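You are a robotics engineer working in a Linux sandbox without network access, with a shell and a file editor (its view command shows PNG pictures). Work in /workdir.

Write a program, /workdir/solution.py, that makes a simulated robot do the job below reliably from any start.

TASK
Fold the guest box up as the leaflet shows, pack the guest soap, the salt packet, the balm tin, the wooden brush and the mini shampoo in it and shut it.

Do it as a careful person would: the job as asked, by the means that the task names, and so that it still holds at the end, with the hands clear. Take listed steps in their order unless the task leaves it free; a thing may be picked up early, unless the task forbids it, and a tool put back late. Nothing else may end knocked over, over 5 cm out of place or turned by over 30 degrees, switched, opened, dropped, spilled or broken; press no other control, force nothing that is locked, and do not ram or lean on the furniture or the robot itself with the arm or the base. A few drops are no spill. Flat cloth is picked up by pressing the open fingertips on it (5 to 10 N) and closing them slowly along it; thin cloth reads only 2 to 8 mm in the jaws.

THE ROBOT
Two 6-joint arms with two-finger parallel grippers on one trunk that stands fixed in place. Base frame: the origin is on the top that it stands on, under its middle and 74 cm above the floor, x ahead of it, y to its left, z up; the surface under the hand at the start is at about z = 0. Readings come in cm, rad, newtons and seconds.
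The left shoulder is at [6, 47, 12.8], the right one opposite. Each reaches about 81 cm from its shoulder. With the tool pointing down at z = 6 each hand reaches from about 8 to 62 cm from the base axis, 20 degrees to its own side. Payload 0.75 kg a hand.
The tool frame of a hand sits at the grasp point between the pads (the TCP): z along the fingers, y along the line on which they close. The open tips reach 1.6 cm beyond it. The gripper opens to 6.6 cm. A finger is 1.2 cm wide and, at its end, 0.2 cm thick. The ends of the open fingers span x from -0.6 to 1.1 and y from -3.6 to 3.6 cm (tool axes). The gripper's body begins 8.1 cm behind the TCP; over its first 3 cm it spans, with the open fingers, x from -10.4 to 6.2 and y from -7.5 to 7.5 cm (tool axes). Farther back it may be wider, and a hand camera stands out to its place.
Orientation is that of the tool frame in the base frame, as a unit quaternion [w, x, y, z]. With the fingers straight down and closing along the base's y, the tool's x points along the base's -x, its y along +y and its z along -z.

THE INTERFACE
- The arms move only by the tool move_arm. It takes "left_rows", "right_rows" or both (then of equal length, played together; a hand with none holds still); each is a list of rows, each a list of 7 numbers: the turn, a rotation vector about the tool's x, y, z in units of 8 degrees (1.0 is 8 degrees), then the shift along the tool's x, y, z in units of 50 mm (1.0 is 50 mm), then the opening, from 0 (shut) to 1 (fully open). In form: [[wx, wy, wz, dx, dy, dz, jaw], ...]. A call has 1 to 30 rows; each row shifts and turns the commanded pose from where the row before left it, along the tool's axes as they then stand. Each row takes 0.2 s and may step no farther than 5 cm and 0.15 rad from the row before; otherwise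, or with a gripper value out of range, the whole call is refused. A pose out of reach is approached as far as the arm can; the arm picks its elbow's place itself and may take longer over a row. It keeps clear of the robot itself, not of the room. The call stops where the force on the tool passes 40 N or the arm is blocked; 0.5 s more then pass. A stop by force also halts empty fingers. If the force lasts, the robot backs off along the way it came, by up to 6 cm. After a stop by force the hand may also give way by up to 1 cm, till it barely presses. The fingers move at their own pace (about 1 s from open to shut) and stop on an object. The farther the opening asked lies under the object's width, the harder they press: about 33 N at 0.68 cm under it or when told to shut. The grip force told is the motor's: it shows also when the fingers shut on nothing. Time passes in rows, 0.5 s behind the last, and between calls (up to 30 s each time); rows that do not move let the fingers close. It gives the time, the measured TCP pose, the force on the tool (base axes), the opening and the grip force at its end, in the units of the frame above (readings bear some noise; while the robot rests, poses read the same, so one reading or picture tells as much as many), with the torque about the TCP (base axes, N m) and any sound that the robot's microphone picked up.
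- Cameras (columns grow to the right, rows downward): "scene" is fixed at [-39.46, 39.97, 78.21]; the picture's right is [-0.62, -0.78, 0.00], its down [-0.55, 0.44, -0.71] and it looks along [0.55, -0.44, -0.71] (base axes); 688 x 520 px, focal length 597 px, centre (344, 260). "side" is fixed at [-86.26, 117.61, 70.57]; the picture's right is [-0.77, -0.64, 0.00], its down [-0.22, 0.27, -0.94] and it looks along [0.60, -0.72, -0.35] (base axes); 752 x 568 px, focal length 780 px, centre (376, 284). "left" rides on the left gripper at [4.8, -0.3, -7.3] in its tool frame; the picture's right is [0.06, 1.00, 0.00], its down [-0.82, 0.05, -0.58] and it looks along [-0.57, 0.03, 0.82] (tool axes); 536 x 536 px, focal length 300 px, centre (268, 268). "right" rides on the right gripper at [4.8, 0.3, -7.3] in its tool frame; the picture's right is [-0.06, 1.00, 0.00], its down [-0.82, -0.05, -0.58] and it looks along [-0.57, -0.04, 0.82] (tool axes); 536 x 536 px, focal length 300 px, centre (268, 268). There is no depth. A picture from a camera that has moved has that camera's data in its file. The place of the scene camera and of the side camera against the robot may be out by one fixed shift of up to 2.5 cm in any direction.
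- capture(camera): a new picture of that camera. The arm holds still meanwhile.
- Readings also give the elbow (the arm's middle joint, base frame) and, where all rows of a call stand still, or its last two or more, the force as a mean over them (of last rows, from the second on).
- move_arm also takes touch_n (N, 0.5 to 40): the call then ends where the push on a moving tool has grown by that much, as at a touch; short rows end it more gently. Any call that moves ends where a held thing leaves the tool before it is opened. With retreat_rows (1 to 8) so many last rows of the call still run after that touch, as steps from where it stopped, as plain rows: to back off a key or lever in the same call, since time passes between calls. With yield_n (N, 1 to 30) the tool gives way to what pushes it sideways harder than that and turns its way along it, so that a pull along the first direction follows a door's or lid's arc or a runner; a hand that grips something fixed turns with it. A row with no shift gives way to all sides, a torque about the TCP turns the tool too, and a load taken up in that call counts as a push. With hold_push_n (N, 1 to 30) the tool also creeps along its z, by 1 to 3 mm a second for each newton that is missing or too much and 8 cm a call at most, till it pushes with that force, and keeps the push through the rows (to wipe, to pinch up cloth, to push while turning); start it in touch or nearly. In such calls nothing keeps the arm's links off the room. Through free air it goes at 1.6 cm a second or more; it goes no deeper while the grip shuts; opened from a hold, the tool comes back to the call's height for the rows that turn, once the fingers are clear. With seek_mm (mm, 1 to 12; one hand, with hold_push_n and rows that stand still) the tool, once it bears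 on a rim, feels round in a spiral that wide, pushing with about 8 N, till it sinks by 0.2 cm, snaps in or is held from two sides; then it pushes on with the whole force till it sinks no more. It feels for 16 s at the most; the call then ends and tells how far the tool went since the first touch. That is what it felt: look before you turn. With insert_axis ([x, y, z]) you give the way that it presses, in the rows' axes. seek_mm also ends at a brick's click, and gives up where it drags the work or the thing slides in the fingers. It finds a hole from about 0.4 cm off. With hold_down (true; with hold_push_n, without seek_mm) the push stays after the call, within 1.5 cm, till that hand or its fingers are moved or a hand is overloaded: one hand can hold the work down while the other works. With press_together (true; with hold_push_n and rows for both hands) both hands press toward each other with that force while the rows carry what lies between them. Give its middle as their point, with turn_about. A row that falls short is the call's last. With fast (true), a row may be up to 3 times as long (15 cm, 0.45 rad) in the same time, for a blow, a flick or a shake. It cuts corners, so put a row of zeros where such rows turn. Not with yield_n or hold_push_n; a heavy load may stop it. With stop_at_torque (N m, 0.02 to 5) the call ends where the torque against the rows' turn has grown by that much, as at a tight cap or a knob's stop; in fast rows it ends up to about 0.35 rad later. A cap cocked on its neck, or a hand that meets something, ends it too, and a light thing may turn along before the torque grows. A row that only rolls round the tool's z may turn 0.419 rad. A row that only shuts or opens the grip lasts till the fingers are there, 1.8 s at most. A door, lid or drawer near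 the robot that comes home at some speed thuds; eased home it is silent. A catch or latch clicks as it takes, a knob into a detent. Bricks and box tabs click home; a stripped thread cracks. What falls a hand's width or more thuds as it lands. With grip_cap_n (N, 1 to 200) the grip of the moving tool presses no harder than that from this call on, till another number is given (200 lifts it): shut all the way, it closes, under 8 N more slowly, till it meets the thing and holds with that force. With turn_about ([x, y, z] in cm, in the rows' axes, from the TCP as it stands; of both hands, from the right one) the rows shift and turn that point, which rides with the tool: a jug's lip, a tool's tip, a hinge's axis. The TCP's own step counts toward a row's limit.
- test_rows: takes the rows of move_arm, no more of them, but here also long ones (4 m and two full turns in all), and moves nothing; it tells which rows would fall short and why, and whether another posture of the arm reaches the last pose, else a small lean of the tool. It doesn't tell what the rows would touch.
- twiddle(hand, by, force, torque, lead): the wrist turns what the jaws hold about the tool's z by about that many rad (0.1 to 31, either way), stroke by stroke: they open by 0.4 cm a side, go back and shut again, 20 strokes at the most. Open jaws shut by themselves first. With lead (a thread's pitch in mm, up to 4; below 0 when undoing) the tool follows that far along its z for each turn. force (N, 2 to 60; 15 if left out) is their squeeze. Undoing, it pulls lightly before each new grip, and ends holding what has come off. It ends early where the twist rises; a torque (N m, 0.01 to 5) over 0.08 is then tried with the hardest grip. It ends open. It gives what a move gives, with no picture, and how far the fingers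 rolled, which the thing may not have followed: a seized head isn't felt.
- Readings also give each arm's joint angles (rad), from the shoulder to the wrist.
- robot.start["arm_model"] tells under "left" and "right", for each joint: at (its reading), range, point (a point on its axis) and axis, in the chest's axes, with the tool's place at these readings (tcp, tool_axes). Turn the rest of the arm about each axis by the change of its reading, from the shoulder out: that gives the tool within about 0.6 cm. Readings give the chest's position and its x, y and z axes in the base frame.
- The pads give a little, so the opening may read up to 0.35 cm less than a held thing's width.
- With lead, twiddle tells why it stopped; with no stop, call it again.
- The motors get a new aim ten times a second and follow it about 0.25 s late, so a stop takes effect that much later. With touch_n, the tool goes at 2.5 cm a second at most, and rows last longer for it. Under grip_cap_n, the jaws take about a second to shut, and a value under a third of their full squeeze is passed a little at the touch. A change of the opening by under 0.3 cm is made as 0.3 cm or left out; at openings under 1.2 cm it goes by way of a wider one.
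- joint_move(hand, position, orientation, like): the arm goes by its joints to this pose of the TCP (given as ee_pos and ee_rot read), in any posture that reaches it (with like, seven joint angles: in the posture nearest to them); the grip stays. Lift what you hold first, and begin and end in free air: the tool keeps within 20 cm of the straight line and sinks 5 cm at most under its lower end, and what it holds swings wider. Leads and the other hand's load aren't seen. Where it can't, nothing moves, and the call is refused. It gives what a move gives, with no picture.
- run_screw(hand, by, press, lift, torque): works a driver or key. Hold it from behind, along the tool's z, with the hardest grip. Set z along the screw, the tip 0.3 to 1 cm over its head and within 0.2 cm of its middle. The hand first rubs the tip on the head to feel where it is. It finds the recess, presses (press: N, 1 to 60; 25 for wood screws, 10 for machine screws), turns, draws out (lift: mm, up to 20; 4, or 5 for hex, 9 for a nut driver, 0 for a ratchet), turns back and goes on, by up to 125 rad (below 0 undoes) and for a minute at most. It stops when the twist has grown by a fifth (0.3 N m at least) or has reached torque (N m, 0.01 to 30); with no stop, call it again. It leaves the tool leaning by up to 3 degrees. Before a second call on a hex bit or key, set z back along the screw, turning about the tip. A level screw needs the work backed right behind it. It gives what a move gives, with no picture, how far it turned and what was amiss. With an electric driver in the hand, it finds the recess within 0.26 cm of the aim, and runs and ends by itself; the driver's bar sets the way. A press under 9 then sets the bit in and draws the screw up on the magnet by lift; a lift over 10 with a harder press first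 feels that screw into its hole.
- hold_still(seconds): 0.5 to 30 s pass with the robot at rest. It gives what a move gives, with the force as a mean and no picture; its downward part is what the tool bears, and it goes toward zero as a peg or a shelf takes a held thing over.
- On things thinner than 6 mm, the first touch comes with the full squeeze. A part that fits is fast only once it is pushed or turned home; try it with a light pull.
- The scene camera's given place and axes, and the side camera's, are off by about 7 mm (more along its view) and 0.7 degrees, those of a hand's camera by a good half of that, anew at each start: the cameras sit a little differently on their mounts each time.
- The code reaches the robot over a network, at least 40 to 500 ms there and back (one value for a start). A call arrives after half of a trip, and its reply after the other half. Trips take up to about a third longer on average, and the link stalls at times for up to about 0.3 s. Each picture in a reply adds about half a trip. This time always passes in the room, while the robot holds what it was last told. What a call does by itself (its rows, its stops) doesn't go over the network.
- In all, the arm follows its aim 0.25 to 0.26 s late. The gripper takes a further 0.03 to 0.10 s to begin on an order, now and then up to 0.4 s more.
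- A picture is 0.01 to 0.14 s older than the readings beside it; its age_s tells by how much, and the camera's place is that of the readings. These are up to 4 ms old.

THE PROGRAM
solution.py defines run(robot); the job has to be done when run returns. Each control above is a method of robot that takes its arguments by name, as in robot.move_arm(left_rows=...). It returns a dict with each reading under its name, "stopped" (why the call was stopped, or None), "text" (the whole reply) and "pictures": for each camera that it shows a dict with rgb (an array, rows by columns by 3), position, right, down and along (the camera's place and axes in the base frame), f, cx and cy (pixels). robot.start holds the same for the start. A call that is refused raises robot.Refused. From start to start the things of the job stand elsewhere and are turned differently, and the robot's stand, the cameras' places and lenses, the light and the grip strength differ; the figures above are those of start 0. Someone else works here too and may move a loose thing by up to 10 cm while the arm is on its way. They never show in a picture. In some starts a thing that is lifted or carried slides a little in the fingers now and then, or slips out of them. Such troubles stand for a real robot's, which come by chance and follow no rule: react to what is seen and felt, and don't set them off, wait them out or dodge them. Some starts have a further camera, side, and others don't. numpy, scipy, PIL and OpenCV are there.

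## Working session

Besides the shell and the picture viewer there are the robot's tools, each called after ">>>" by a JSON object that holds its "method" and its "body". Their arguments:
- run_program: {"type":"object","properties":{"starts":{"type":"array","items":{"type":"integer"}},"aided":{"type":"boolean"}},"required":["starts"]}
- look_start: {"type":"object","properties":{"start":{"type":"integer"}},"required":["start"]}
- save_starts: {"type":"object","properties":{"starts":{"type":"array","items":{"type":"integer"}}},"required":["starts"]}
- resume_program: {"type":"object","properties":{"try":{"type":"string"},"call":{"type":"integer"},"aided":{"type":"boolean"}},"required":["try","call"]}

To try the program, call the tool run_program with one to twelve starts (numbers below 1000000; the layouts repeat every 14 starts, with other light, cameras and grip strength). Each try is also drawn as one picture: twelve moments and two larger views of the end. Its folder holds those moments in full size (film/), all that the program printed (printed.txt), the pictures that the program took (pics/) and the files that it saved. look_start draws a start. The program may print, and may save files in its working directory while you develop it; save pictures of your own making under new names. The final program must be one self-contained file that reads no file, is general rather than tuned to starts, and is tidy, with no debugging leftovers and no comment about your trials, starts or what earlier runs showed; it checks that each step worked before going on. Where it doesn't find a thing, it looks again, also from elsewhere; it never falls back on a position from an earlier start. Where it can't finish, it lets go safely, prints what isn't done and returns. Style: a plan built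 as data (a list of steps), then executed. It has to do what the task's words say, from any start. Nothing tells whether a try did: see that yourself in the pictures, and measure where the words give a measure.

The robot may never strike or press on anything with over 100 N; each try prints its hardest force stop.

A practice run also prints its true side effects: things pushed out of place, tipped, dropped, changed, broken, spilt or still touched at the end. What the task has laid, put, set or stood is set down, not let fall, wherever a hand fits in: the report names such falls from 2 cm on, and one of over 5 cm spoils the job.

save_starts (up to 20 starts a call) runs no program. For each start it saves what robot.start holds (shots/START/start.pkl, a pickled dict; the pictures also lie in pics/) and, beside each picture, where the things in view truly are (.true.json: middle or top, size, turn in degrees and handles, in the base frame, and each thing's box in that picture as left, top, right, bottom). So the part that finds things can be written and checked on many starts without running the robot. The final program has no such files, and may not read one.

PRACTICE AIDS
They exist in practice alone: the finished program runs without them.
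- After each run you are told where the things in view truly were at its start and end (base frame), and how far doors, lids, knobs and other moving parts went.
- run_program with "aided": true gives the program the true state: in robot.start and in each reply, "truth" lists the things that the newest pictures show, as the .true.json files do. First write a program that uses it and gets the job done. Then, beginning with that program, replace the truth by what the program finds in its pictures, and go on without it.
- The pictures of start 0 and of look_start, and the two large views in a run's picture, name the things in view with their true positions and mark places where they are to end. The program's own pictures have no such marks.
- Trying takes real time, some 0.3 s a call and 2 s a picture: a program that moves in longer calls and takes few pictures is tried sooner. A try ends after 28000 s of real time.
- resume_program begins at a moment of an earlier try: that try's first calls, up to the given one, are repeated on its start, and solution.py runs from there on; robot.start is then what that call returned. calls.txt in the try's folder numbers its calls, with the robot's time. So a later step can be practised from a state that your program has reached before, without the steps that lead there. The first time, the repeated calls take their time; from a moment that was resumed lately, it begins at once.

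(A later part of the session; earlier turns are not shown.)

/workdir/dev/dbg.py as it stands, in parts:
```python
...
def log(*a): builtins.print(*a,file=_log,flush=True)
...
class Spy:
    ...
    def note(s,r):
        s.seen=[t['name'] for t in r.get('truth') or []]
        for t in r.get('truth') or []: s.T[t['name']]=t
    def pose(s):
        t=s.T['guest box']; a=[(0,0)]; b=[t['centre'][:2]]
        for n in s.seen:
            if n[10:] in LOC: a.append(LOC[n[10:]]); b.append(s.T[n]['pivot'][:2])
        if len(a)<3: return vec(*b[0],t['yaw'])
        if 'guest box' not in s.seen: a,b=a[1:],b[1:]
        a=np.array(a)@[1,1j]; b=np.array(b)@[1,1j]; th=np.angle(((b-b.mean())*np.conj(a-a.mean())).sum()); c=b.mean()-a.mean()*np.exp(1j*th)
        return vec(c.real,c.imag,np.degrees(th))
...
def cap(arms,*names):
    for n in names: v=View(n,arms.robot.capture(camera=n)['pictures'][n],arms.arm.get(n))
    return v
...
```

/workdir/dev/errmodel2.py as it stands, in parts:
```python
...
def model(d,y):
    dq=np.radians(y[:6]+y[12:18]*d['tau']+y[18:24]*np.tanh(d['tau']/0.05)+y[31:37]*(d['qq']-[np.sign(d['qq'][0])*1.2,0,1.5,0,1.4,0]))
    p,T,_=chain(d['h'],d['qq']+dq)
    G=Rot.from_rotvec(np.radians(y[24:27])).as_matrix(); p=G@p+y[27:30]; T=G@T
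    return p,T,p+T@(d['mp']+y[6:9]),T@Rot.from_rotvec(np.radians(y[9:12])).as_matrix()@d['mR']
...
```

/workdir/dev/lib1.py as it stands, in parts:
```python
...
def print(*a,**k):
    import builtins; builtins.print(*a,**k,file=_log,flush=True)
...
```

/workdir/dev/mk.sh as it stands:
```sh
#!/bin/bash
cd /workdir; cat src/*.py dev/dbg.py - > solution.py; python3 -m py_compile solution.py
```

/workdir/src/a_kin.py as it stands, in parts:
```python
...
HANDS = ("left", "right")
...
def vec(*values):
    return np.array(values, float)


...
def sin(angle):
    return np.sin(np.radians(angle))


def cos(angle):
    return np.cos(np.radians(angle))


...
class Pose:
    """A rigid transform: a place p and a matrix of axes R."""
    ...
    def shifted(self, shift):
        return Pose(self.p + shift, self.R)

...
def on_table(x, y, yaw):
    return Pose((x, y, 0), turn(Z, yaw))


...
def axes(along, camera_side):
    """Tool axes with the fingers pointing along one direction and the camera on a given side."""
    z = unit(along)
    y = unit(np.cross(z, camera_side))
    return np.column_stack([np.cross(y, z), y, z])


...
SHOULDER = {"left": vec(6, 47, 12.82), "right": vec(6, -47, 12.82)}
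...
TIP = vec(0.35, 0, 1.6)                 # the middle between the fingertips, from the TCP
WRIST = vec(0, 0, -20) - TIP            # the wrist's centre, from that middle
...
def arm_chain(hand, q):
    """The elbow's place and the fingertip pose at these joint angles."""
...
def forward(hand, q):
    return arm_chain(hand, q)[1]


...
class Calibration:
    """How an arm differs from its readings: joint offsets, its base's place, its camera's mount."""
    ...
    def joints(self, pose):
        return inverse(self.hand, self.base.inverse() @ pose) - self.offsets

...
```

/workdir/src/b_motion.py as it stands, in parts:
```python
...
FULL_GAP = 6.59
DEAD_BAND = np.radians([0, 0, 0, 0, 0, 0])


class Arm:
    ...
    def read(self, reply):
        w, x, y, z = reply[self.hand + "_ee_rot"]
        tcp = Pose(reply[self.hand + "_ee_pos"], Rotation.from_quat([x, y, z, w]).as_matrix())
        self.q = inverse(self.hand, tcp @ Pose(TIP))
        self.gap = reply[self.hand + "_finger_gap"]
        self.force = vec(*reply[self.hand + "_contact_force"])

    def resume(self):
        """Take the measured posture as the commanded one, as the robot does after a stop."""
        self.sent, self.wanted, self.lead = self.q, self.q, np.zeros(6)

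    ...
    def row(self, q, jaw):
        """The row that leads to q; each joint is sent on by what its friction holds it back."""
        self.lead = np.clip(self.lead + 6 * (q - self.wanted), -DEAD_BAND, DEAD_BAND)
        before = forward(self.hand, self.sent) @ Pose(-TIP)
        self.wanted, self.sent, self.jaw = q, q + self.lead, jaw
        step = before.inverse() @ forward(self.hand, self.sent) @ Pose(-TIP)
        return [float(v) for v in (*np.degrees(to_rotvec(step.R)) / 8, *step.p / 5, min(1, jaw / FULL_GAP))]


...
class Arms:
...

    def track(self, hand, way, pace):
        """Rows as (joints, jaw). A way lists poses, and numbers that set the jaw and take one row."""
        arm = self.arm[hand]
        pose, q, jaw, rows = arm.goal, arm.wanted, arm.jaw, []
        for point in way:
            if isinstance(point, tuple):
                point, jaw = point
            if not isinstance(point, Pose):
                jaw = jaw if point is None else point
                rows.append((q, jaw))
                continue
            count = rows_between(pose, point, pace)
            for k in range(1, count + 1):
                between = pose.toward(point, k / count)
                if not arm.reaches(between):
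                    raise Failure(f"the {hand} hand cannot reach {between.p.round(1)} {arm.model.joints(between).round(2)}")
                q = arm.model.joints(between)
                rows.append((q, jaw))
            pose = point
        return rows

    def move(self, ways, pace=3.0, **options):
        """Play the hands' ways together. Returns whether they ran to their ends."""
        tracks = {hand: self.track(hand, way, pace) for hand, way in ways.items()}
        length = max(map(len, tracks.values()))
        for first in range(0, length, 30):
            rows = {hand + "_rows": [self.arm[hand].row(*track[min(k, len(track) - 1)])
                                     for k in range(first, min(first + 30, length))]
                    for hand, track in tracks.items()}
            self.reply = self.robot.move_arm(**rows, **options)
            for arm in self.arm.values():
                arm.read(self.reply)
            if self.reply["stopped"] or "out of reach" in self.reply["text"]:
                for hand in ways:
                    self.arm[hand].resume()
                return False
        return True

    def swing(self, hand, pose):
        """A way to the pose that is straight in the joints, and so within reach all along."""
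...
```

View /workdir/tmp/a.png

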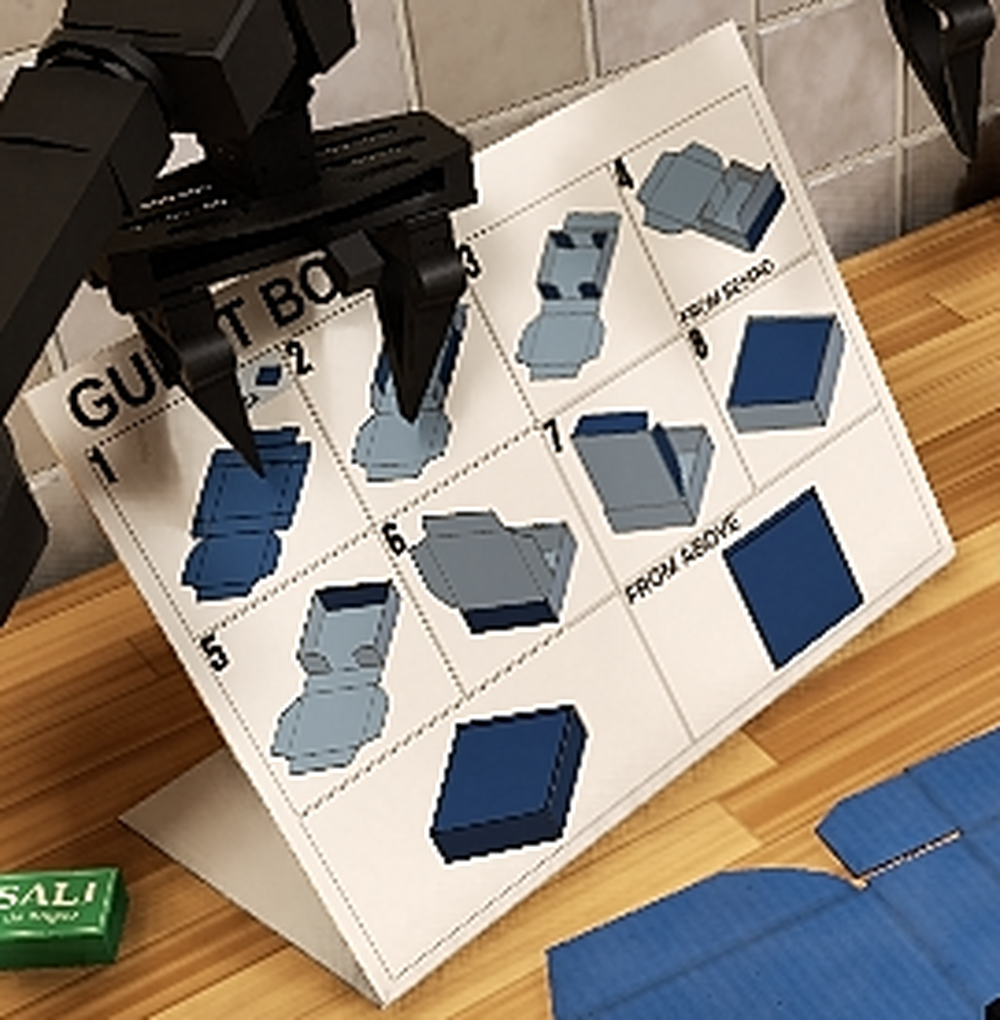

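```bash
cd /workdir && cat > dev/fitdead.py <<'EOF'
import pickle,glob,sys
exec(open('src/a_kin.py').read())
np.set_printoptions(precision=3,suppress=True,linewidth=200)
def loads(h,q):
    # gravity lever arms: derivative of heights
    def U(q):
        e,p=arm_chain(h,q); w=p@WRIST; g=p@(WRIST*0.55)
        return 0.79*(0.7*e[2])+0.32*(0.65*e[2]+0.35*w[2])+0.41*(0.15*e[2]+0.85*w[2])+0.75*g[2]
    return np.array([-(U(q+1e-4*np.eye(6)[j])-U(q))/1e-4 for j in range(6)])*9.81/100
D=[]
for f in sys.argv[1:]:
    rec=pickle.load(open(f,'rb')); last={}; sg={}
    for h,q,w,s,F in rec:
        if h in last:
            d=s-last[h]
            sg[h]=np.where(abs(d)>np.radians(4),np.sign(d),0)
            if np.linalg.norm(F)<5.9 and forward(h,q).p[2]>5: D.append((np.degrees(q-s),sg[h],loads(h,q)))
        last[h]=s
E,S,L=map(np.array,zip(*D))
for j in range(6):
    m=S[:,j]!=0
    A=np.c_[-S[m,j],-S[m,j]*abs(L[m,j]),L[m,j]]
    r=least_squares(lambda x:A@x-E[m,j],np.zeros(3),loss='cauchy',f_scale=0.15)
    print(j,m.sum(),r.x,'res med',np.median(abs(r.fun)).round(2),'L range',L[:,j].min().round(2),L[:,j].max().round(2))
    o=np.argsort(L[m,j]); 
    if '-v' in sys.argv or 1: print('   ',' '.join(f'({l:.1f},{"+" if s>0 else "-"},{e:.1f})' for l,s,e in zip(L[m,j][o],S[m,j][o],E[m,j][o])))
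EOF
python3 dev/fitdead.py runs/007_start*/rec.pkl
```

```text
0 26 [0.004 0.    0.   ] res med 0.15 L range -0.0 0.0
    (-0.0,-,0.0) (-0.0,-,0.1) (-0.0,-,-0.2) (-0.0,+,0.1) (-0.0,-,0.3) (-0.0,+,0.1) (-0.0,+,0.1) (-0.0,-,0.1) (-0.0,-,0.0) (-0.0,+,-0.3) (-0.0,-,-0.1) (-0.0,+,-0.5) (-0.0,-,-0.1) (-0.0,+,0.2) (-0.0,-,-0.2) (-0.0,+,-0.4) (-0.0,+,-0.1) (-0.0,-,0.2) (-0.0,+,0.2) (-0.0,-,0.6) (-0.0,+,-0.1) (-0.0,-,0.0) (-0.0,-,-0.1) (-0.0,+,-0.3) (-0.0,+,0.8) (0.0,-,1.4)
1 24 [-0.422  0.239  0.069] res med 0.24 L range 0.97 9.27
    (1.0,-,-0.7) (1.0,-,-0.3) (1.1,-,-0.1) (1.1,-,0.1) (2.6,+,-0.3) (2.8,+,-0.1) (3.2,+,-0.8) (3.4,+,-0.6) (4.8,-,1.2) (4.9,-,1.2) (5.7,-,0.7) (5.7,-,1.2) (5.9,+,-0.0) (5.9,+,-0.4) (6.5,+,-0.4) (6.6,+,-0.7) (6.9,-,1.3) (7.0,-,1.8) (7.5,+,-1.0) (7.5,+,-0.8) (7.5,+,-1.3) (7.6,+,-0.5) (9.2,+,-1.4) (9.3,+,0.7)
2 23 [ 0.814 -0.098  0.043] res med 0.17 L range 2.59 3.84
    (2.6,+,-0.4) (2.6,+,-0.7) (2.8,-,0.7) (2.9,-,0.4) (3.1,-,0.5) (3.2,-,0.6) (3.2,-,0.9) (3.4,-,-1.1) (3.4,+,-0.2) (3.4,-,1.5) (3.5,+,-0.4) (3.5,+,-0.1) (3.5,+,0.2) (3.6,+,-0.1) (3.6,+,-0.4) (3.6,+,-0.4) (3.7,-,0.3) (3.7,-,0.7) (3.7,-,1.3) (3.7,-,-0.0) (3.7,+,-0.3) (3.8,+,-0.5) (3.8,+,-0.2)
3 24 [ 0.163 -0.043  0.642] res med 0.53 L range -0.45 0.61
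    (-0.5,+,-0.1) (-0.4,+,-0.3) (-0.4,+,-1.1) (-0.3,+,-0.5) (-0.3,+,0.8) (-0.3,+,-0.5) (-0.2,+,-0.5) (-0.2,+,0.8) (-0.1,+,0.9) (-0.1,+,1.2) (-0.0,-,0.2) (0.0,+,-0.2) (0.0,-,-0.4) (0.0,-,1.9) (0.1,-,-0.8) (0.1,-,-0.5) (0.2,-,-0.6) (0.2,-,-0.8) (0.4,-,0.8) (0.4,-,1.1) (0.4,-,0.4) (0.4,-,0.4) (0.6,+,0.3) (0.6,+,0.2)
4 26 [ 0.34   0.53  -0.334] res med 0.11 L range -0.53 0.42
    (-0.5,+,-0.4) (-0.5,+,-0.3) (-0.4,+,-0.4) (-0.4,+,-0.5) (-0.3,+,-0.5) (-0.3,+,-0.5) (-0.1,-,-0.2) (-0.0,-,0.4) (0.0,+,-0.4) (0.0,-,-0.0) (0.0,+,0.0) (0.0,-,0.6) (0.1,-,0.0) (0.1,-,0.0) (0.1,-,0.7) (0.2,+,-0.2) (0.2,+,-0.6) (0.2,+,-0.5) (0.2,+,-0.5) (0.2,-,0.3) (0.2,-,0.4) (0.2,-,0.4) (0.4,-,0.6) (0.4,-,0.1) (0.4,-,0.5) (0.4,-,0.4)
5 26 [   0.774 -158.732   49.586] res med 0.34 L range -0.01 0.01
    (-0.0,+,-1.0) (-0.0,+,-1.1) (-0.0,+,-0.0) (-0.0,+,-1.2) (-0.0,+,0.1) (-0.0,+,-0.5) (-0.0,-,0.2) (-0.0,+,-1.5) (-0.0,-,-0.3) (-0.0,-,-0.1) (0.0,-,1.1) (0.0,+,-0.5) (0.0,+,0.5) (0.0,-,0.5) (0.0,-,0.8) (0.0,-,1.0) (0.0,-,0.7) (0.0,-,0.8) (0.0,-,-1.0) (0.0,+,-0.0) (0.0,-,0.8) (0.0,+,0.0) (0.0,+,-0.5) (0.0,+,0.2) (0.0,-,-0.1) (0.0,-,0.0)
```

```bash
cd /workdir && cat >> dev/dbg.py <<'EOF'
CAL={0:([0.0163,0.0072,-0.0109,-0.0265,0.0502,0.0252,0.864,0.3892,-0.0905,-0.0028,-0.0034,-0.0107,-0.2892,-0.1414,0.6692,0.0012,0.0042,0.0009],[-0.0192,-0.0052,0.0067,0.0898,-0.0068,0.0429,-0.2493,-0.2735,-0.0438,0.0035,0.0002,-0.015,-0.2419,0.1323,-0.1284,-0.0044,-0.0047,0.0008]),
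 7:([-0.0258,0.0102,-0.0157,0.0982,0.0388,0.0124,0.1788,-0.5487,-0.2161,0.0031,-0.0016,-0.0034,0.5872,0.2759,-0.8003,0.0011,0.0023,-0.0013],[0.0101,-0.002,0.0116,-0.0347,0.0234,-0.0309,0.6287,0.1089,0.0235,0.0006,-0.0025,0.0007,-0.9168,-0.1632,0.4547,-0.007,-0.0015,0.0])}
def usecal(arms,k):
    for h,v in zip(HANDS,CAL[k]): arms[h].model=Calibration(h,np.array(v))
def jmove(arms,h,pose):
    A=arms[h]; q=A.model.joints(pose); t=forward(h,q)@Pose(-TIP); x,y,z,w=Rotation.from_matrix(t.R).as_quat()
    arms.reply=arms.robot.joint_move(hand=h,position=[float(v) for v in t.p],orientation=[float(v) for v in (w,x,y,z)])
    for a in arms.arm.values(): a.read(arms.reply)
    A.sent=A.wanted=q; A.lead=np.zeros(6)
    log(f"#{arms.robot.n} t={arms.reply['time']} jmove",h,np.degrees(A.q-q).round(2))
EOF
dev/mk.sh <<'EOF'
def experiment(arms,spy):
    log(spy.start['text'])
    P={'left':[Pose((14,10,8),axes((0,0,-1),-Y)),Pose((14,-12,8),axes((0,-0.5,-1),-Y))],'right':[Pose((14,-22,8),axes((0,0,-1),Y)),Pose((20,-30,10),axes((-0.7,0,-1),Y))]}
    for i in range(2):
        for h in ('right','left'): jmove(arms,h,P[h][i])
        log(arms.reply['text'])
        q0={h:arms[h].wanted.copy() for h in HANDS}
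        for d in [1,2,3,4,3.5,3,2.5,2,1.5,1,0,-1,-2,-3,-2.5,-2,-1.5,-1,0,1,2,3,-3,3]:
            arms.move({h:[arms[h].model.pose(q0[h]+np.radians(d)*vec(1,1,-1,1,1,1))] for h in HANDS},pace=1)
EOF
```

```text
(no output)
```

>>> {"method": "resume_program", "body": {"try": "007_start0", "call": 25, "aided": true}}

```text
start 0: the program ran to its end; ended at 142 s after 52 calls; force stops 0; side effects: none; picture: runs/008_start0/film.png
truly, at the start (base frame, cm): guest box middle [6.9, -17.6, 0.2], turned -6.0 degrees; guest soap middle [36.8, -44.6, 1.1], turned 117.0 degrees; guest box inside top [6.9, -17.5, 0.3], turned -6.0 degrees; salt packet middle [38.5, 27.4, 1.1], turned -124.0 degrees; balm tin middle [25.6, -33.0, 1.0], turned 54.0 degrees; wooden brush middle [4.0, 30.7, 1.1], turned 99.0 degrees; mini shampoo middle [23.2, 28.4, 1.1], turned -113.0 degrees; guest box leaflet middle [38.9, -0.6, 13.3], turned -77.0 degrees; guest box right lid wing middle [20.5, 4.6, 0.2], turned to 0.0 degrees (shut 90.0, open 0.0); guest box right side middle [19.2, -18.9, 0.2], turned to 0.0 degrees (shut 90.0, open 0.0); guest box right front ear middle [18.0, -30.6, 0.2], turned to -0.0 degrees (shut 90.0, open 0.0); guest box right back ear middle [20.3, -7.2, 0.2], turned to 0.0 degrees (shut 90.0, open 0.0); guest box lid flap middle [10.3, 16.2, 0.2], turned to 0.0 degrees (shut 90.0, open 0.0); guest box lid middle [9.2, 5.4, 0.2], turned to 0.0 degrees (shut 90.0, open 0.0); pocket tissue pack middle [54.0, 37.0, 5.3], turned -98.0 degrees; guest box front wall middle [5.7, -29.4, 0.2], turned to -0.0 degrees (shut 90.0, open 0.0)
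truly, at the end (base frame, cm): guest box middle [6.9, -17.6, 0.2], turned -6.0 degrees; guest soap middle [36.8, -44.6, 1.1], turned 117.0 degrees; guest box inside top [6.9, -17.5, 0.3], turned -6.0 degrees; salt packet middle [38.5, 27.4, 1.1], turned -124.0 degrees; balm tin middle [25.6, -33.0, 1.0], turned 54.0 degrees; wooden brush middle [4.0, 30.7, 1.1], turned 99.0 degrees; mini shampoo middle [23.2, 28.4, 1.1], turned -113.0 degrees; guest box right back ear middle [20.3, -7.2, 0.2], turned to 0.0 degrees (shut 90.0, open 0.0); guest box right side middle [19.2, -18.9, 0.2], turned to 0.0 degrees (shut 90.0, open 0.0); guest box right front ear middle [18.0, -30.6, 0.2], turned to -0.0 degrees (shut 90.0, open 0.0); guest box back wall middle [8.1, -5.9, 0.2], turned to -0.0 degrees (shut 90.0, open 0.0); guest box right lid wing middle [20.5, 4.6, 0.2], turned to 0.0 degrees (shut 90.0, open 0.0); guest box lid middle [9.2, 5.4, 0.2], turned to 0.0 degrees (shut 90.0, open 0.0); guest box front wall middle [5.7, -29.4, 0.2], turned to -0.0 degrees (shut 90.0, open 0.0); guest box wall top middle [5.4, -32.4, 0.2], turned to -0.0 degrees (shut 90.0, open 0.0); guest box inner wall middle [5.1, -35.3, 0.2], turned to -0.0 degrees (shut 90.0, open 0.0)
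truly, parts that move: guest box right lid wing turns from 90 (shut) to 0 (open) degrees: 0 at the start, 0 to 0 on the way, 0 at the end; guest box right side turns from 90 (shut) to 0 (open) degrees: 0 at the start, 0 to 0 on the way, 0 at the end; guest box right front ear turns from 90 (shut) to 0 (open) degrees: -0 at the start, -0 to -0 on the way, -0 at the end; guest box right back ear turns from 90 (shut) to 0 (open) degrees: 0 at the start, 0 to 0 on the way, 0 at the end; guest box lid flap turns from 90 (shut) to 0 (open) degrees: 0 at the start, 0 to 0 on the way, 0 at the end; guest box lid turns from 90 (shut) to 0 (open) degrees: 0 at the start, 0 to 0 on the way, 0 at the end; guest box front wall turns from 90 (shut) to 0 (open) degrees: -0 at the start, -0 to -0 on the way, -0 at the end; guest box wall top turns from 90 (shut) to 0 (open) degrees: -0 at the start, -0 to -0 on the way, -0 at the end
```

```bash
cd /workdir && grep -v "goal" runs/008_start0/log.txt | cut -c1-200 | sed -n '15,50p'; python3 - <<'EOF'
import pickle,numpy as np
np.set_printoptions(precision=1,suppress=True,linewidth=220,floatmode='fixed',sign=' ')
rec=pickle.load(open('/workdir/runs/008_start0/rec.pkl','rb'))
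ds=[1,2,3,4,3.5,3,2.5,2,1.5,1,0,-1,-2,-3,-2.5,-2,-1.5,-1,0,1,2,3,-3,3]
print('   ',np.array(ds))
for i in range(2):
  for h in ('left','right'):
    R=[r for r in rec if r[0]==h][i*24:(i+1)*24]
    E=np.degrees([r[1]-r[2] for r in R]); print(h,i)
    for j in range(6): print(j,' ',E[:,j])
EOF
```

```text
right_grasp_force: 0.1
right_joint angles: [0.895, -0.559, 0.0, 1.559, 0.0, 1.895, -0.009]
right_elbow: [-0.81, -55.5, 41.4]
left joints allow a turn about the tool's z of: [2.967, -2.967]
chest position: [-0.0, -0.01, 12.82]
chest axes: [[1.0, 0.0, 0.0], [0.0, 1.0, 0.0], [0.0, 0.0, 1.0]]
#1 t=83.9 jmove right [-0.13 -0.08 -0.05  0.    0.13 -0.04]
#2 t=86.9 jmove left [ 0.19  0.04 -0.1   0.04  0.22  0.26]
time: 86.9
left_ee_pos: [14.13, 10.4, 9.62]
left_ee_rot: [0.001, -0.707, 0.708, 0.001]
left_contact_force: [-0.5, -0.3, 1.3]
left_moment: [0.07, 0.02, 0.01]
left_finger_gap: 6.59
left_grasp_force: 0.0
left_joint angles: [1.353, 0.14, 0.0, 1.847, 0.0, 1.159, 2.922]
left_elbow: [8.2, 37.18, 41.69]
right_ee_pos: [14.0, -22.41, 9.58]
right_ee_rot: [0.001, 0.708, 0.707, -0.001]
right_contact_force: [0.1, 0.1, 1.4]
right_moment: [-0.1, 0.06, 0.02]
right_finger_gap: 6.59
right_grasp_force: 0.1
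right_joint angles: [1.255, -0.222, 0.0, 2.271, 0.0, 1.093, 2.827]
right_elbow: [5.8, -47.71, 43.41]
chest position: [-0.0, -0.01, 12.82]
chest axes: [[1.0, 0.0, 0.0], [0.0, 1.0, 0.0], [0.0, 0.0, 1.0]]
#27 t=114.0 jmove right [ 0.25 -0.11  0.82 -0.24 -0.57  0.04]
#28 t=115.3 jmove left [ 0.14  0.25  0.84  0.42  0.54 -0.14]
time: 115.3
left_ee_pos: [14.14, -10.37, 8.39]
left_ee_rot: [0.152, 0.691, -0.69, 0.153]
left_contact_force: [-1.2, 4.2, -0.4]
left_moment: [0.14, -0.01, 0.0]
left_finger_gap: 6.59
left_grasp_force: 0.0
    [ 1.0  2.0  3.0  4.0  3.5  3.0  2.5  2.0  1.5  1.0  0.0 -1.0 -2.0 -3.0 -2.5 -2.0 -1.5 -1.0  0.0  1.0  2.0  3.0 -3.0  3.0]
left 0
0   [-0.1 -0.1 -0.3 -0.2  0.1  0.0  0.0 -0.1 -0.1 -0.0  0.2  0.1  0.2  0.2 -0.2 -0.2 -0.1 -0.1 -0.3  0.0 -0.2 -0.1  0.1 -0.3]
1   [ 0.1 -0.2  0.2  0.2  0.7  1.2  1.8  2.2  2.0  2.3  2.2  2.1  2.3  2.2  1.6  1.1  0.6  0.1  0.1 -0.0  0.0  0.3  2.0 -0.1]
2   [ 0.9  1.1  0.7  0.8  0.3 -0.2 -0.3 -0.5 -0.2 -0.5 -0.3 -0.1 -0.5 -0.3  0.2  0.7  0.8  0.9  0.7  0.8  0.7  0.6 -0.1  1.1]
3   [-0.2 -0.2 -0.1 -0.1  0.3  0.2  0.1  0.3  0.4  0.3  0.1  0.3  0.2  0.1 -0.2 -0.1 -0.3 -0.1  0.0 -0.5 -0.0 -0.2  0.4 -0.2]
4   [-0.5 -0.6 -0.1 -0.5  0.0  0.2  0.3  0.6  0.4  0.7  0.3  0.1  0.6  0.4 -0.1 -0.5 -0.5 -0.2 -0.2 -0.2 -0.2 -0.0  0.3 -0.5]
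5   [ 0.1 -0.4 -0.5 -0.2  0.1 -0.2 -0.1 -0.1 -0.4 -0.1  0.1 -0.1  0.0  0.1  0.2 -0.1 -0.2 -0.3 -0.2 -0.0 -0.1  0.2  0.1 -0.2]
right 0
0   [-0.0 -0.0 -0.3 -0.2  0.3  0.1  0.3  0.2 -0.0  0.1  0.1 -0.1 -0.1 -0.2  0.0 -0.3 -0.2 -0.2  0.1 -0.2  0.1  0.0  0.3  0.0]
1   [-0.1  0.1 -0.1  0.1  0.6  1.0  1.6  1.4  1.4  1.4  1.3  1.2  1.3  1.2  0.6  0.1 -0.1 -0.2  0.0  0.2  0.1 -0.0  1.3  0.0]
2   [ 1.0  0.6  0.8  0.6  0.2  0.1 -0.3 -0.1 -0.3 -0.1 -0.1 -0.0 -0.1 -0.1  0.3  0.6  0.7  0.9  0.7  0.7  0.7  0.6 -0.0  0.6]
3   [-0.3 -0.3  0.0 -0.2 -0.1  0.3  0.1  0.3  0.4  0.1  0.0  0.2  0.1  0.2 -0.5 -0.0 -0.1 -0.3 -0.3 -0.0 -0.3 -0.4  0.1 -0.1]
4   [-0.7 -0.2 -0.4 -0.2  0.2  0.0  0.5  0.4  0.4  0.3  0.4  0.3  0.2  0.4 -0.1 -0.0 -0.2 -0.5 -0.2 -0.3 -0.3 -0.0  0.1 -0.1]
5   [ 0.1  0.1 -0.4 -0.0  0.3  0.3  0.4  0.4 -0.2  0.3  0.2 -0.1 -0.1 -0.2  0.0 -0.1 -0.4 -0.0  0.0 -0.4  0.1  0.1  0.3  0.1]
left 1
0   [-0.2 -0.2 -0.2 -0.3  0.2  0.1  0.1  0.1  0.2  0.1  0.2 -0.0  0.2  0.1 -0.3 -0.2 -0.2 -0.2 -0.1 -0.2 -0.3 -0.2  0.1 -0.0]
1   [ 0.3  0.4  0.1  0.3  1.0  1.3  1.9  2.4  2.8  2.9  2.6  2.7  2.7  2.7  2.2  1.6  1.1  0.5  0.1  0.2  0.0  0.1  2.9  0.2]
2   [ 1.0  1.0  1.4  0.8  0.1 -0.2 -0.1 -0.1 -0.0 -0.3  0.3 -0.1 -0.0  0.0  0.5  1.1  1.1  1.0  1.0  1.0  1.5  1.3 -0.5  1.1]
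3   [-0.2 -0.1 -0.1  0.1  0.1  0.1  0.2  0.6 -0.2  0.3  0.1  0.7  0.2  0.5  0.2 -0.2 -0.1 -0.1 -0.2 -0.1  0.1 -0.0  0.4 -0.3]
4   [-0.4 -0.5 -0.8 -0.1  0.1  0.4  0.3  0.4  0.2  0.8 -0.0  0.3  0.3  0.2 -0.2 -0.4 -0.2 -0.1 -0.1 -0.3 -0.8 -0.5  0.8 -0.2]
5   [-0.0  0.1 -0.1 -0.4  0.2  0.4 -0.2 -0.1  0.2  0.1  0.4 -0.5  0.4 -0.2 -0.6  0.1 -0.0 -0.3 -0.2 -0.1 -0.5 -0.2 -0.0  0.2]
right 1
0   [-0.0 -0.0 -0.0 -0.1  0.3  0.2  0.2  0.4  0.1  0.2 -0.0  0.0  0.0 -0.0 -0.3 -0.1 -0.2 -0.2 -0.2 -0.0 -0.2 -0.1  0.3 -0.2]
1   [ 0.1  0.3 -0.0  0.1  0.6  1.0  1.5  1.7  1.9  1.8  1.4  1.3  1.6  1.4  0.9  0.4  0.1 -0.0  0.0  0.2  0.0 -0.0  1.3  0.2]
2   [ 0.6  0.2  0.6  0.6  0.0 -0.3 -0.1 -0.5 -0.5 -0.3 -0.1 -0.0 -0.2  0.0  0.5  0.7  0.7  0.8  0.9  0.8  0.9  0.9  0.0  0.6]
3   [-0.2 -0.3 -0.2 -0.1 -0.1 -0.0  0.1 -0.1  0.1 -0.1 -0.0 -0.0 -0.1 -0.1 -0.3 -0.4 -0.3 -0.4 -0.2 -0.3 -0.3 -0.2 -0.1 -0.3]
4   [-0.6 -0.1 -0.3 -0.5  0.1  0.1  0.2  0.4  0.5  0.4  0.1  0.0  0.2  0.0 -0.4 -0.5 -0.5 -0.6 -0.5 -0.6 -0.6 -0.5  0.0 -0.3]
5   [-0.4 -0.2 -0.0 -0.2  0.2  0.1  0.3  0.4  0.0  0.1  0.0 -0.0 -0.1 -0.1 -0.6 -0.1 -0.5 -0.5 -0.2 -0.3 -0.5 -0.6  0.0 -0.1]
```

```bash
cd /workdir && python3 - <<'EOF'
import pickle,numpy as np
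exec(open('src/a_kin.py').read())
np.set_printoptions(precision=2,suppress=True,linewidth=220)
rec=pickle.load(open('/workdir/runs/008_start0/rec.pkl','rb'))
def lever(h,q):
    e,p=arm_chain(h,q); w=p@WRIST; g=p@(WRIST*0.55); u=vec(np.cos(q[0]),np.sin(q[0]),0)
    r=lambda x:(x-SHOULDER[h])@u
    return r(e),r(w),r(g)
up=[1,2,3,19,20,21,23]; dn=[9,10,11,12,13,22]
for i in range(2):
  for h in ('left','right'):
    R=[r for r in rec if r[0]==h][i*24:(i+1)*24]
    E=np.degrees([r[1]-r[2] for r in R])
    a,b=E[up].mean(0),E[dn].mean(0)
    print(h,i,'mid',(a+b)/2,'half',abs(a-b)/2,np.array(lever(h,R[0][2])), 'sd',np.sqrt((E[up].var(0)+E[dn].var(0))/2))
EOF
```

```text
left 0 mid [-0.02  1.11  0.27  0.03  0.05 -0.07] half [0.14 1.05 0.57 0.21 0.35 0.1 ] [10.57 38.02 38.  ] sd [0.09 0.13 0.17 0.13 0.2  0.17]
right 0 mid [-0.03  0.67  0.3  -0.03  0.02 -0.01] half [0.05 0.61 0.37 0.18 0.25 0.07] [-0.19 26.45 26.43] sd [0.15 0.09 0.06 0.12 0.1  0.23]
left 1 mid [-0.04  1.46  0.52  0.14 -0.04 -0.05] half [0.16 1.28 0.63 0.2  0.42 0.09] [21.18 50.06 54.34] sd [0.08 0.12 0.24 0.17 0.28 0.27]
right 1 mid [-0.01  0.79  0.27 -0.16 -0.16 -0.15] half [0.09 0.68 0.38 0.08 0.28 0.13] [ 5.88 31.73 26.98] sd [0.11 0.16 0.18 0.06 0.15 0.15]
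```

```bash
cd /workdir && python3 - <<'EOF'
s=open('src/b_motion.py').read()
s=s.replace('''DEAD_BAND = np.radians([0, 0, 0, 0, 0, 0])
''','''

def slack(hand, q):
    """How far each joint sags under the arm's weight, and how far its friction holds it back."""
    lever = np.linalg.norm((forward(hand, q) @ (0.8 * WRIST) - SHOULDER[hand])[:2])
    return (np.radians([0, 0.027 * lever, 0.33, 0, 0, 0]),
            np.radians([0.11, 0.025 * lever, 0.48, 0.17, 0.32, 0.1]))
''')
s=s.replace('''        self.sent, self.wanted, self.lead = self.q, self.q, np.zeros(6)''','''        self.sent, self.wanted, self.trend = self.q, self.q, np.zeros(6)''')
s=s.replace('''        """The row that leads to q; each joint is sent on by what its friction holds it back."""
        self.lead = np.clip(self.lead + 6 * (q - self.wanted), -DEAD_BAND, DEAD_BAND)
        before = forward(self.hand, self.sent) @ Pose(-TIP)
        self.wanted, self.sent, self.jaw = q, q + self.lead, jaw
''','''        """The row that leads to q; each joint is sent on by what its sag and friction take away."""
        sag, friction = slack(self.hand, q)
        self.trend = np.clip(self.trend + (q - self.wanted) / np.radians(0.1), -1, 1)
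        before = forward(self.hand, self.sent) @ Pose(-TIP)
        self.wanted, self.sent, self.jaw = q, q - sag + friction * self.trend, jaw
''')
s=s.replace('''    def track(self, hand, way, pace):''','''    def note(self, reply):
        self.reply = reply
        for arm in self.arm.values():
            arm.read(reply)

    def anchor(self, hand):
        """Rows are relative; this fixes the commanded pose that they start from."""
        tcp = forward(hand, self.arm[hand].sent) @ Pose(-TIP)
        x, y, z, w = Rotation.from_matrix(tcp.R).as_quat().tolist()
        self.note(self.robot.joint_move(hand=hand, position=tcp.p.tolist(), orientation=[w, x, y, z]))

    def track(self, hand, way, pace):''')
s=s.replace('''            self.reply = self.robot.move_arm(**rows, **options)
            for arm in self.arm.values():
                arm.read(self.reply)
''','''            self.note(self.robot.move_arm(**rows, **options))
''')
open('src/b_motion.py','w').write(s)
EOF
dev/mk.sh <<'EOF'
def experiment(arms,spy):
    usecal(arms,0)
    for h in HANDS: arms.anchor(h)
    B=on_table(*spy.pose()); arms.dbgframe=B
    # drag the blank out from under the mast
    P=Pose(B@vec(0,6,0),axes((0,0,-1),X))
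    arms.move({'right':[0.0]+arms.swing('right',P.shifted(Z*5))+[P.shifted(Z*1.5)]})
    arms.move({'right':[P.shifted(Z*0.6)]},pace=0.5)
    arms.move({'right':[P.shifted(Z*0.3)]},pace=0.5)
    arms.move({'right':[P.shifted(Z*-0.1)]},pace=0.5)
    arms.move({'right':[P.shifted(vec(3,2,-0.1))]},pace=0.5)
    arms.move({'right':[P.shifted(vec(3,2,8)),P.shifted(vec(13,-8,8))]})
    B=on_table(*spy.pose()); arms.dbgframe=B; log(spy.pose())
    H=Pose(B@vec(4,8,0),axes((0,-0.5,-1),X))
    arms.move({'left':[0.0]+arms.swing('left',H.shifted(Z*5))+[H.shifted(Z*1.5)]})
    arms.move({'left':[H.shifted(Z*0.3)]},pace=0.5)
    arms.move({'left':[H.shifted(vec(0,0.5,-1.7))]},pace=0.5)
    B=on_table(*spy.pose()); arms.dbgframe=B; log(spy.pose())
    R=B.R@axes((-sin(45),0,-cos(45)),Y)
    T=lambda x,z:Pose(B@vec(x,-2,z),R)
    arms.move({'right':[T(16.5,4),T(16.5,1)]})
    for x,z in [(16.5,0.3),(16.5,0),(16.5,-0.15),(15.5,-0.15),(15,-0.15),(14.6,-0.15),(14.2,-0.15),(14.1,0.2),(14,0.6),(13.8,1.0),(13,1.5),(12,2),(11,2.5)]:
        arms.move({'right':[T(x,z)]},pace=0.3)
    cap(arms,'right','scene')
    arms.move({'right':[T(14,4),T(17,6)]},pace=1)
    arms.move({'right':[None]*10})
EOF
```

```text
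(no output)
```

>>> {"method": "resume_program", "body": {"try": "007_start0", "call": 25, "aided": true}}

```text
start 0: the program ran to its end; ended at 103 s after 11 calls; force stops 0; side effects: guest box is still touched; picture: runs/009_start0/film.png
truly, at the start (base frame, cm): guest box middle [6.9, -17.6, 0.2], turned -6.0 degrees; guest soap middle [36.8, -44.6, 1.1], turned 117.0 degrees; guest box inside top [6.9, -17.5, 0.3], turned -6.0 degrees; salt packet middle [38.5, 27.4, 1.1], turned -124.0 degrees; balm tin middle [25.6, -33.0, 1.0], turned 54.0 degrees; wooden brush middle [4.0, 30.7, 1.1], turned 99.0 degrees; mini shampoo middle [23.2, 28.4, 1.1], turned -113.0 degrees; guest box leaflet middle [38.9, -0.6, 13.3], turned -77.0 degrees; guest box right lid wing middle [20.5, 4.6, 0.2], turned to 0.0 degrees (shut 90.0, open 0.0); guest box right side middle [19.2, -18.9, 0.2], turned to 0.0 degrees (shut 90.0, open 0.0); guest box right front ear middle [18.0, -30.6, 0.2], turned to -0.0 degrees (shut 90.0, open 0.0); guest box right back ear middle [20.3, -7.2, 0.2], turned to 0.0 degrees (shut 90.0, open 0.0); guest box lid flap middle [10.3, 16.2, 0.2], turned to 0.0 degrees (shut 90.0, open 0.0); guest box lid middle [9.2, 5.4, 0.2], turned to 0.0 degrees (shut 90.0, open 0.0); pocket tissue pack middle [54.0, 37.0, 5.3], turned -98.0 degrees; guest box front wall middle [5.7, -29.4, 0.2], turned to -0.0 degrees (shut 90.0, open 0.0)
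truly, at the end (base frame, cm): guest box middle [9.6, -15.5, 0.2], turned -6.0 degrees; guest soap middle [36.8, -44.6, 1.1], turned 117.0 degrees; guest box inside top [9.6, -15.3, 0.3], turned -6.0 degrees; salt packet middle [38.5, 27.4, 1.1], turned -124.0 degrees; balm tin middle [25.6, -33.0, 1.0], turned 54.0 degrees; wooden brush middle [4.0, 30.7, 1.1], turned 99.0 degrees; mini shampoo middle [23.2, 28.4, 1.1], turned -113.0 degrees; guest box back wall middle [10.7, -3.7, 0.2], turned to -0.0 degrees (shut 90.0, open 0.0); guest box right back ear middle [22.9, -5.0, 0.2], turned to 0.1 degrees (shut 90.0, open 0.0); guest box right side middle [21.8, -16.7, 0.2], turned to 0.1 degrees (shut 90.0, open 0.0); guest box right front ear middle [20.7, -28.4, 0.2], turned to -0.0 degrees (shut 90.0, open 0.0); guest box lid middle [11.8, 7.5, 0.2], turned to 0.0 degrees (shut 90.0, open 0.0); guest box left back ear middle [-1.6, -2.6, 0.2], turned to 0.1 degrees (shut 90.0, open 0.0); guest box right lid wing middle [23.0, 6.8, 0.2], turned to 0.0 degrees (shut 90.0, open 0.0); guest box front wall middle [8.4, -27.3, 0.2], turned to 0.0 degrees (shut 90.0, open 0.0); guest box left side middle [-2.7, -14.3, 0.2], turned to 0.1 degrees (shut 90.0, open 0.0)
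truly, parts that move: guest box right lid wing turns from 90 (shut) to 0 (open) degrees: 0 at the start, 0 to 0 on the way, 0 at the end; guest box right side turns from 90 (shut) to 0 (open) degrees: 0 at the start, 0 to 0.1 on the way, 0.1 at the end; guest box right front ear turns from 90 (shut) to 0 (open) degrees: -0 at the start, -0 to -0 on the way, -0 at the end; guest box right back ear turns from 90 (shut) to 0 (open) degrees: 0 at the start, 0 to 0.1 on the way, 0.1 at the end; guest box lid flap turns from 90 (shut) to 0 (open) degrees: 0 at the start, 0 to 0 on the way, 0 at the end; guest box lid turns from 90 (shut) to 0 (open) degrees: 0 at the start, 0 to 0 on the way, 0 at the end; guest box front wall turns from 90 (shut) to 0 (open) degrees: -0 at the start, -0 to -0 on the way, 0 at the end; guest box wall top turns from 90 (shut) to 0 (open) degrees: -0 at the start, -0 to -0 on the way, -0 at the end
```

```bash
cd /workdir && cut -c1-200 runs/009_start0/log.txt
```

```text
#3 t=88 r goal [-0.   6.   1.5] at [0.14 5.9  1.52] F [0. 1. 2.] gap 0.0 dq [-0.1 -0.3  0.4 -0.2 -0.2 -0.2] box [6.9, -17.6, 0.2] -6 
#4 t=90 r goal [-0.   6.   0.6] at [0.06 5.97 0.62] F [0. 1. 2.] gap 0.0 dq [ 0.  -0.2  0.2 -0.3 -0.1  0.1] box [6.9, -17.6, 0.2] -6 
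#5 t=90 r goal [-0.   6.   0.3] at [0.1  5.98 0.31] F [0. 0. 2.] gap 0.0 dq [-0.  -0.1  0.2 -0.3 -0.2  0.1] box [6.9, -17.6, 0.2] -6 
#6 t=91 r goal [-0.   6.  -0.1] at [0.07 5.99 0.24] F [-0. -2. 12.] gap 0.0 dq [ 0.  -0.5 -0.1 -0.3  0.4  0.2] box [6.9, -17.6, 0.2] -6 
#7 t=94 r goal [ 2.78  8.29 -0.1 ] at [2.55 8.44 0.25] F [-3. -4.  7.] gap 0.0 dq [ 0.3 -0.5 -0.1  0.1  0.  -0.3] box [9.5, -15.5, 0.2] -6 
#8 t=96 r goal [13.75 -0.64  8.  ] at [13.89 -0.78  7.94] F [2. 2. 1.] gap 0.0 dq [-0.3 -0.1  0.2 -0.1 -0.2 -0.3] box [9.6, -15.5, 0.2] -6 
[  9.56 -15.5   -5.33]
#9 t=101 l goal [4.  8.  1.5] at [3.92 8.09 1.32] F [ 0. -1.  2.] gap 0.0 dq [-0.2  0.1  0.1  0.5  0.1 -0.7] box [9.6, -15.5, 0.2] -6 
   !! ["left hand out of reach, approached as far as the arm can: row 3 (row 3: the arm would meet the robot's body; short by 0.3 cm and 0.0 rad)"]
#10 t=102 l goal [3.9  8.09 0.4 ] at [3.9  8.09 0.4 ] F [ 0. -0.  1.] gap 0.0 dq [0. 0. 0. 0. 0. 0.] box [9.6, -15.5, 0.2] -6 
   !! ["left hand out of reach, approached as far as the arm can: row 2 (row 2: the arm would meet the robot's body; short by 0.5 cm and 0.0 rad)"]
#11 t=103 l goal [3.9  8.11 0.36] at [3.9  8.11 0.36] F [-0. -1.  1.] gap 0.0 dq [0. 0. 0. 0. 0. 0.] box [9.6, -15.5, 0.2] -6 
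[  9.56 -15.5   -5.33]
Traceback (most recent call last):
  File "solution.py", line 523, in run
    try: experiment(arms,arms.robot)
         ~~~~~~~~~~^^^^^^^^^^^^^^^^^
  File "solution.py", line 556, in experiment
    arms.move({'right':[T(16.5,4),T(16.5,1)]})
    ~~~~~~~~~^^^^^^^^^^^^^^^^^^^^^^^^^^^^^^^^^
  File "solution.py", line 487, in _logged
    ok=_move(s,ways,*a,**k)
  File "solution.py", line 265, in move
    tracks = {hand: self.track(hand, way, pace) for hand, way in ways.items()}
                    ~~~~~~~~~~^^^^^^^^^^^^^^^^^
  File "solution.py", line 257, in track
    raise Failure(f"the {hand} hand cannot reach {between.p.round(1)} {arm.model.joints(between).round(2)}")
<run_path>.Failure: the right hand cannot reach [ 22.6 -19.4   6.4] [ 0.85  0.06  2.06  0.28  1.13 -3.11]
```

```bash
cd /workdir && cat runs/009_start0/calls.txt | cut -c1-100 | tail -14; dev/mk.sh <<'EOF'
def experiment(arms,spy):
    usecal(arms,0)
    for h in HANDS: arms.anchor(h)
    B=on_table(*spy.pose()); arms.dbgframe=B
    P=Pose(B@vec(0,6,0),axes((0,0,-1),-Y))
    arms.move({'right':[0.0]+arms.swing('right',P.shifted(Z*5))+[P.shifted(Z*1.5)]})
    arms.move({'right':[P.shifted(Z*-0.1),P.shifted(vec(3,2,-0.1))]},pace=0.5)
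    arms.move({'right':[P.shifted(vec(3,2,8)),P.shifted(vec(13,-8,8))]})
    B=on_table(*spy.pose()); arms.dbgframe=B; log(spy.pose())
    H=Pose(B@vec(4,8,0),axes((0,-0.5,-1),Y))
    arms.move({'left':[0.0]+arms.swing('left',H.shifted(Z*5))+[H.shifted(Z*1.5)]})
    arms.move({'left':[H.shifted(Z*0.3),H.shifted(vec(0,0.5,-1.7))]},pace=0.5)
    B=on_table(*spy.pose()); arms.dbgframe=B; log(spy.pose())
    R=B.R@axes((-sin(45),0,-cos(45)),-Y)
    T=lambda x,z:Pose(B@vec(x,-2,z),R)
    arms.move({'right':[T(16.5,4),T(16.5,1)]})
    for x,z in [(16.5,0.3),(16.5,0),(16.5,-0.15),(15.5,-0.15),(15,-0.15),(14.6,-0.15),(14.2,-0.15),(14.1,0.2),(14,0.6),(13.8,1.0),(13,1.5),(12,2),(11,2.5)]:
        arms.move({'right':[T(x,z)]},pace=0.3)
    cap(arms,'right','scene')
    arms.move({'right':[T(14,4),T(17,6)]},pace=1)
    arms.move({'right':[None]*10})
EOF
```

```text
23 73.7 s move_arm
24 73.9 s capture
25 81.0 s move_arm
26 81.9 s joint_move
27 82.8 s joint_move
28 88.4 s move_arm
29 89.5 s move_arm
30 90.3 s move_arm
31 91.2 s move_arm
32 93.5 s move_arm
33 95.8 s move_arm
34 101.0 s move_arm
35 102.3 s move_arm
36 103.3 s move_arm
```

>>> {"method": "resume_program", "body": {"try": "007_start0", "call": 25, "aided": true}}

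```text
start 0: the program ran to its end; ended at 124 s after 25 calls; force stops 1, the hardest at 40 N; side effects: guest box is still touched; picture: runs/010_start0/film.png
truly, at the start (base frame, cm): guest box middle [6.9, -17.6, 0.2], turned -6.0 degrees; guest soap middle [36.8, -44.6, 1.1], turned 117.0 degrees; guest box inside top [6.9, -17.5, 0.3], turned -6.0 degrees; salt packet middle [38.5, 27.4, 1.1], turned -124.0 degrees; balm tin middle [25.6, -33.0, 1.0], turned 54.0 degrees; wooden brush middle [4.0, 30.7, 1.1], turned 99.0 degrees; mini shampoo middle [23.2, 28.4, 1.1], turned -113.0 degrees; guest box leaflet middle [38.9, -0.6, 13.3], turned -77.0 degrees; guest box right lid wing middle [20.5, 4.6, 0.2], turned to 0.0 degrees (shut 90.0, open 0.0); guest box right side middle [19.2, -18.9, 0.2], turned to 0.0 degrees (shut 90.0, open 0.0); guest box right front ear middle [18.0, -30.6, 0.2], turned to -0.0 degrees (shut 90.0, open 0.0); guest box right back ear middle [20.3, -7.2, 0.2], turned to 0.0 degrees (shut 90.0, open 0.0); guest box lid flap middle [10.3, 16.2, 0.2], turned to 0.0 degrees (shut 90.0, open 0.0); guest box lid middle [9.2, 5.4, 0.2], turned to 0.0 degrees (shut 90.0, open 0.0); pocket tissue pack middle [54.0, 37.0, 5.3], turned -98.0 degrees; guest box front wall middle [5.7, -29.4, 0.2], turned to -0.0 degrees (shut 90.0, open 0.0)
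truly, at the end (base frame, cm): guest box middle [9.3, -16.1, 0.2], turned -6.0 degrees; guest soap middle [36.8, -44.6, 1.1], turned 117.0 degrees; guest box inside top [9.3, -16.0, 0.3], turned -6.0 degrees; salt packet middle [38.5, 27.4, 1.1], turned -124.0 degrees; balm tin middle [25.6, -33.0, 1.0], turned 54.0 degrees; wooden brush middle [4.0, 30.7, 1.1], turned 99.0 degrees; mini shampoo middle [23.2, 28.4, 1.1], turned -113.0 degrees; guest box back wall middle [10.5, -4.4, 0.2], turned to 0.2 degrees (shut 90.0, open 0.0); guest box right back ear middle [22.7, -5.7, 0.2], turned to 0.1 degrees (shut 90.0, open 0.0); guest box right side middle [21.6, -17.4, 0.2], turned to 0.1 degrees (shut 90.0, open 0.0); guest box right front ear middle [20.4, -29.1, 0.2], turned to -0.0 degrees (shut 90.0, open 0.0); guest box lid middle [11.7, 6.9, 0.2], turned to -0.3 degrees (shut 90.0, open 0.0); guest box right lid wing middle [22.9, 6.1, 0.2], turned to 0.0 degrees (shut 90.0, open 0.0); guest box left back ear middle [-1.7, -3.2, 0.2], turned to 0.1 degrees (shut 90.0, open 0.0); guest box left side middle [-2.9, -14.9, 0.2], turned to 0.1 degrees (shut 90.0, open 0.0); guest box front wall middle [8.1, -27.9, 0.2], turned to -0.0 degrees (shut 90.0, open 0.0)
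truly, parts that move: guest box right lid wing turns from 90 (shut) to 0 (open) degrees: 0 at the start, 0 to 0 on the way, 0 at the end; guest box right side turns from 90 (shut) to 0 (open) degrees: 0 at the start, 0 to 0.1 on the way, 0.1 at the end; guest box right front ear turns from 90 (shut) to 0 (open) degrees: -0 at the start, -0 to -0 on the way, -0 at the end; guest box right back ear turns from 90 (shut) to 0 (open) degrees: 0 at the start, 0 to 0.1 on the way, 0.1 at the end; guest box lid flap turns from 90 (shut) to 0 (open) degrees: 0 at the start, 0 to 0 on the way, 0 at the end; guest box lid turns from 90 (shut) to 0 (open) degrees: 0 at the start, -0.3 to 0 on the way, -0.3 at the end; guest box front wall turns from 90 (shut) to 0 (open) degrees: -0 at the start, -0 to -0 on the way, -0 at the end; guest box wall top turns from 90 (shut) to 0 (open) degrees: -0 at the start, -0 to -0 on the way, 0 at the end
```

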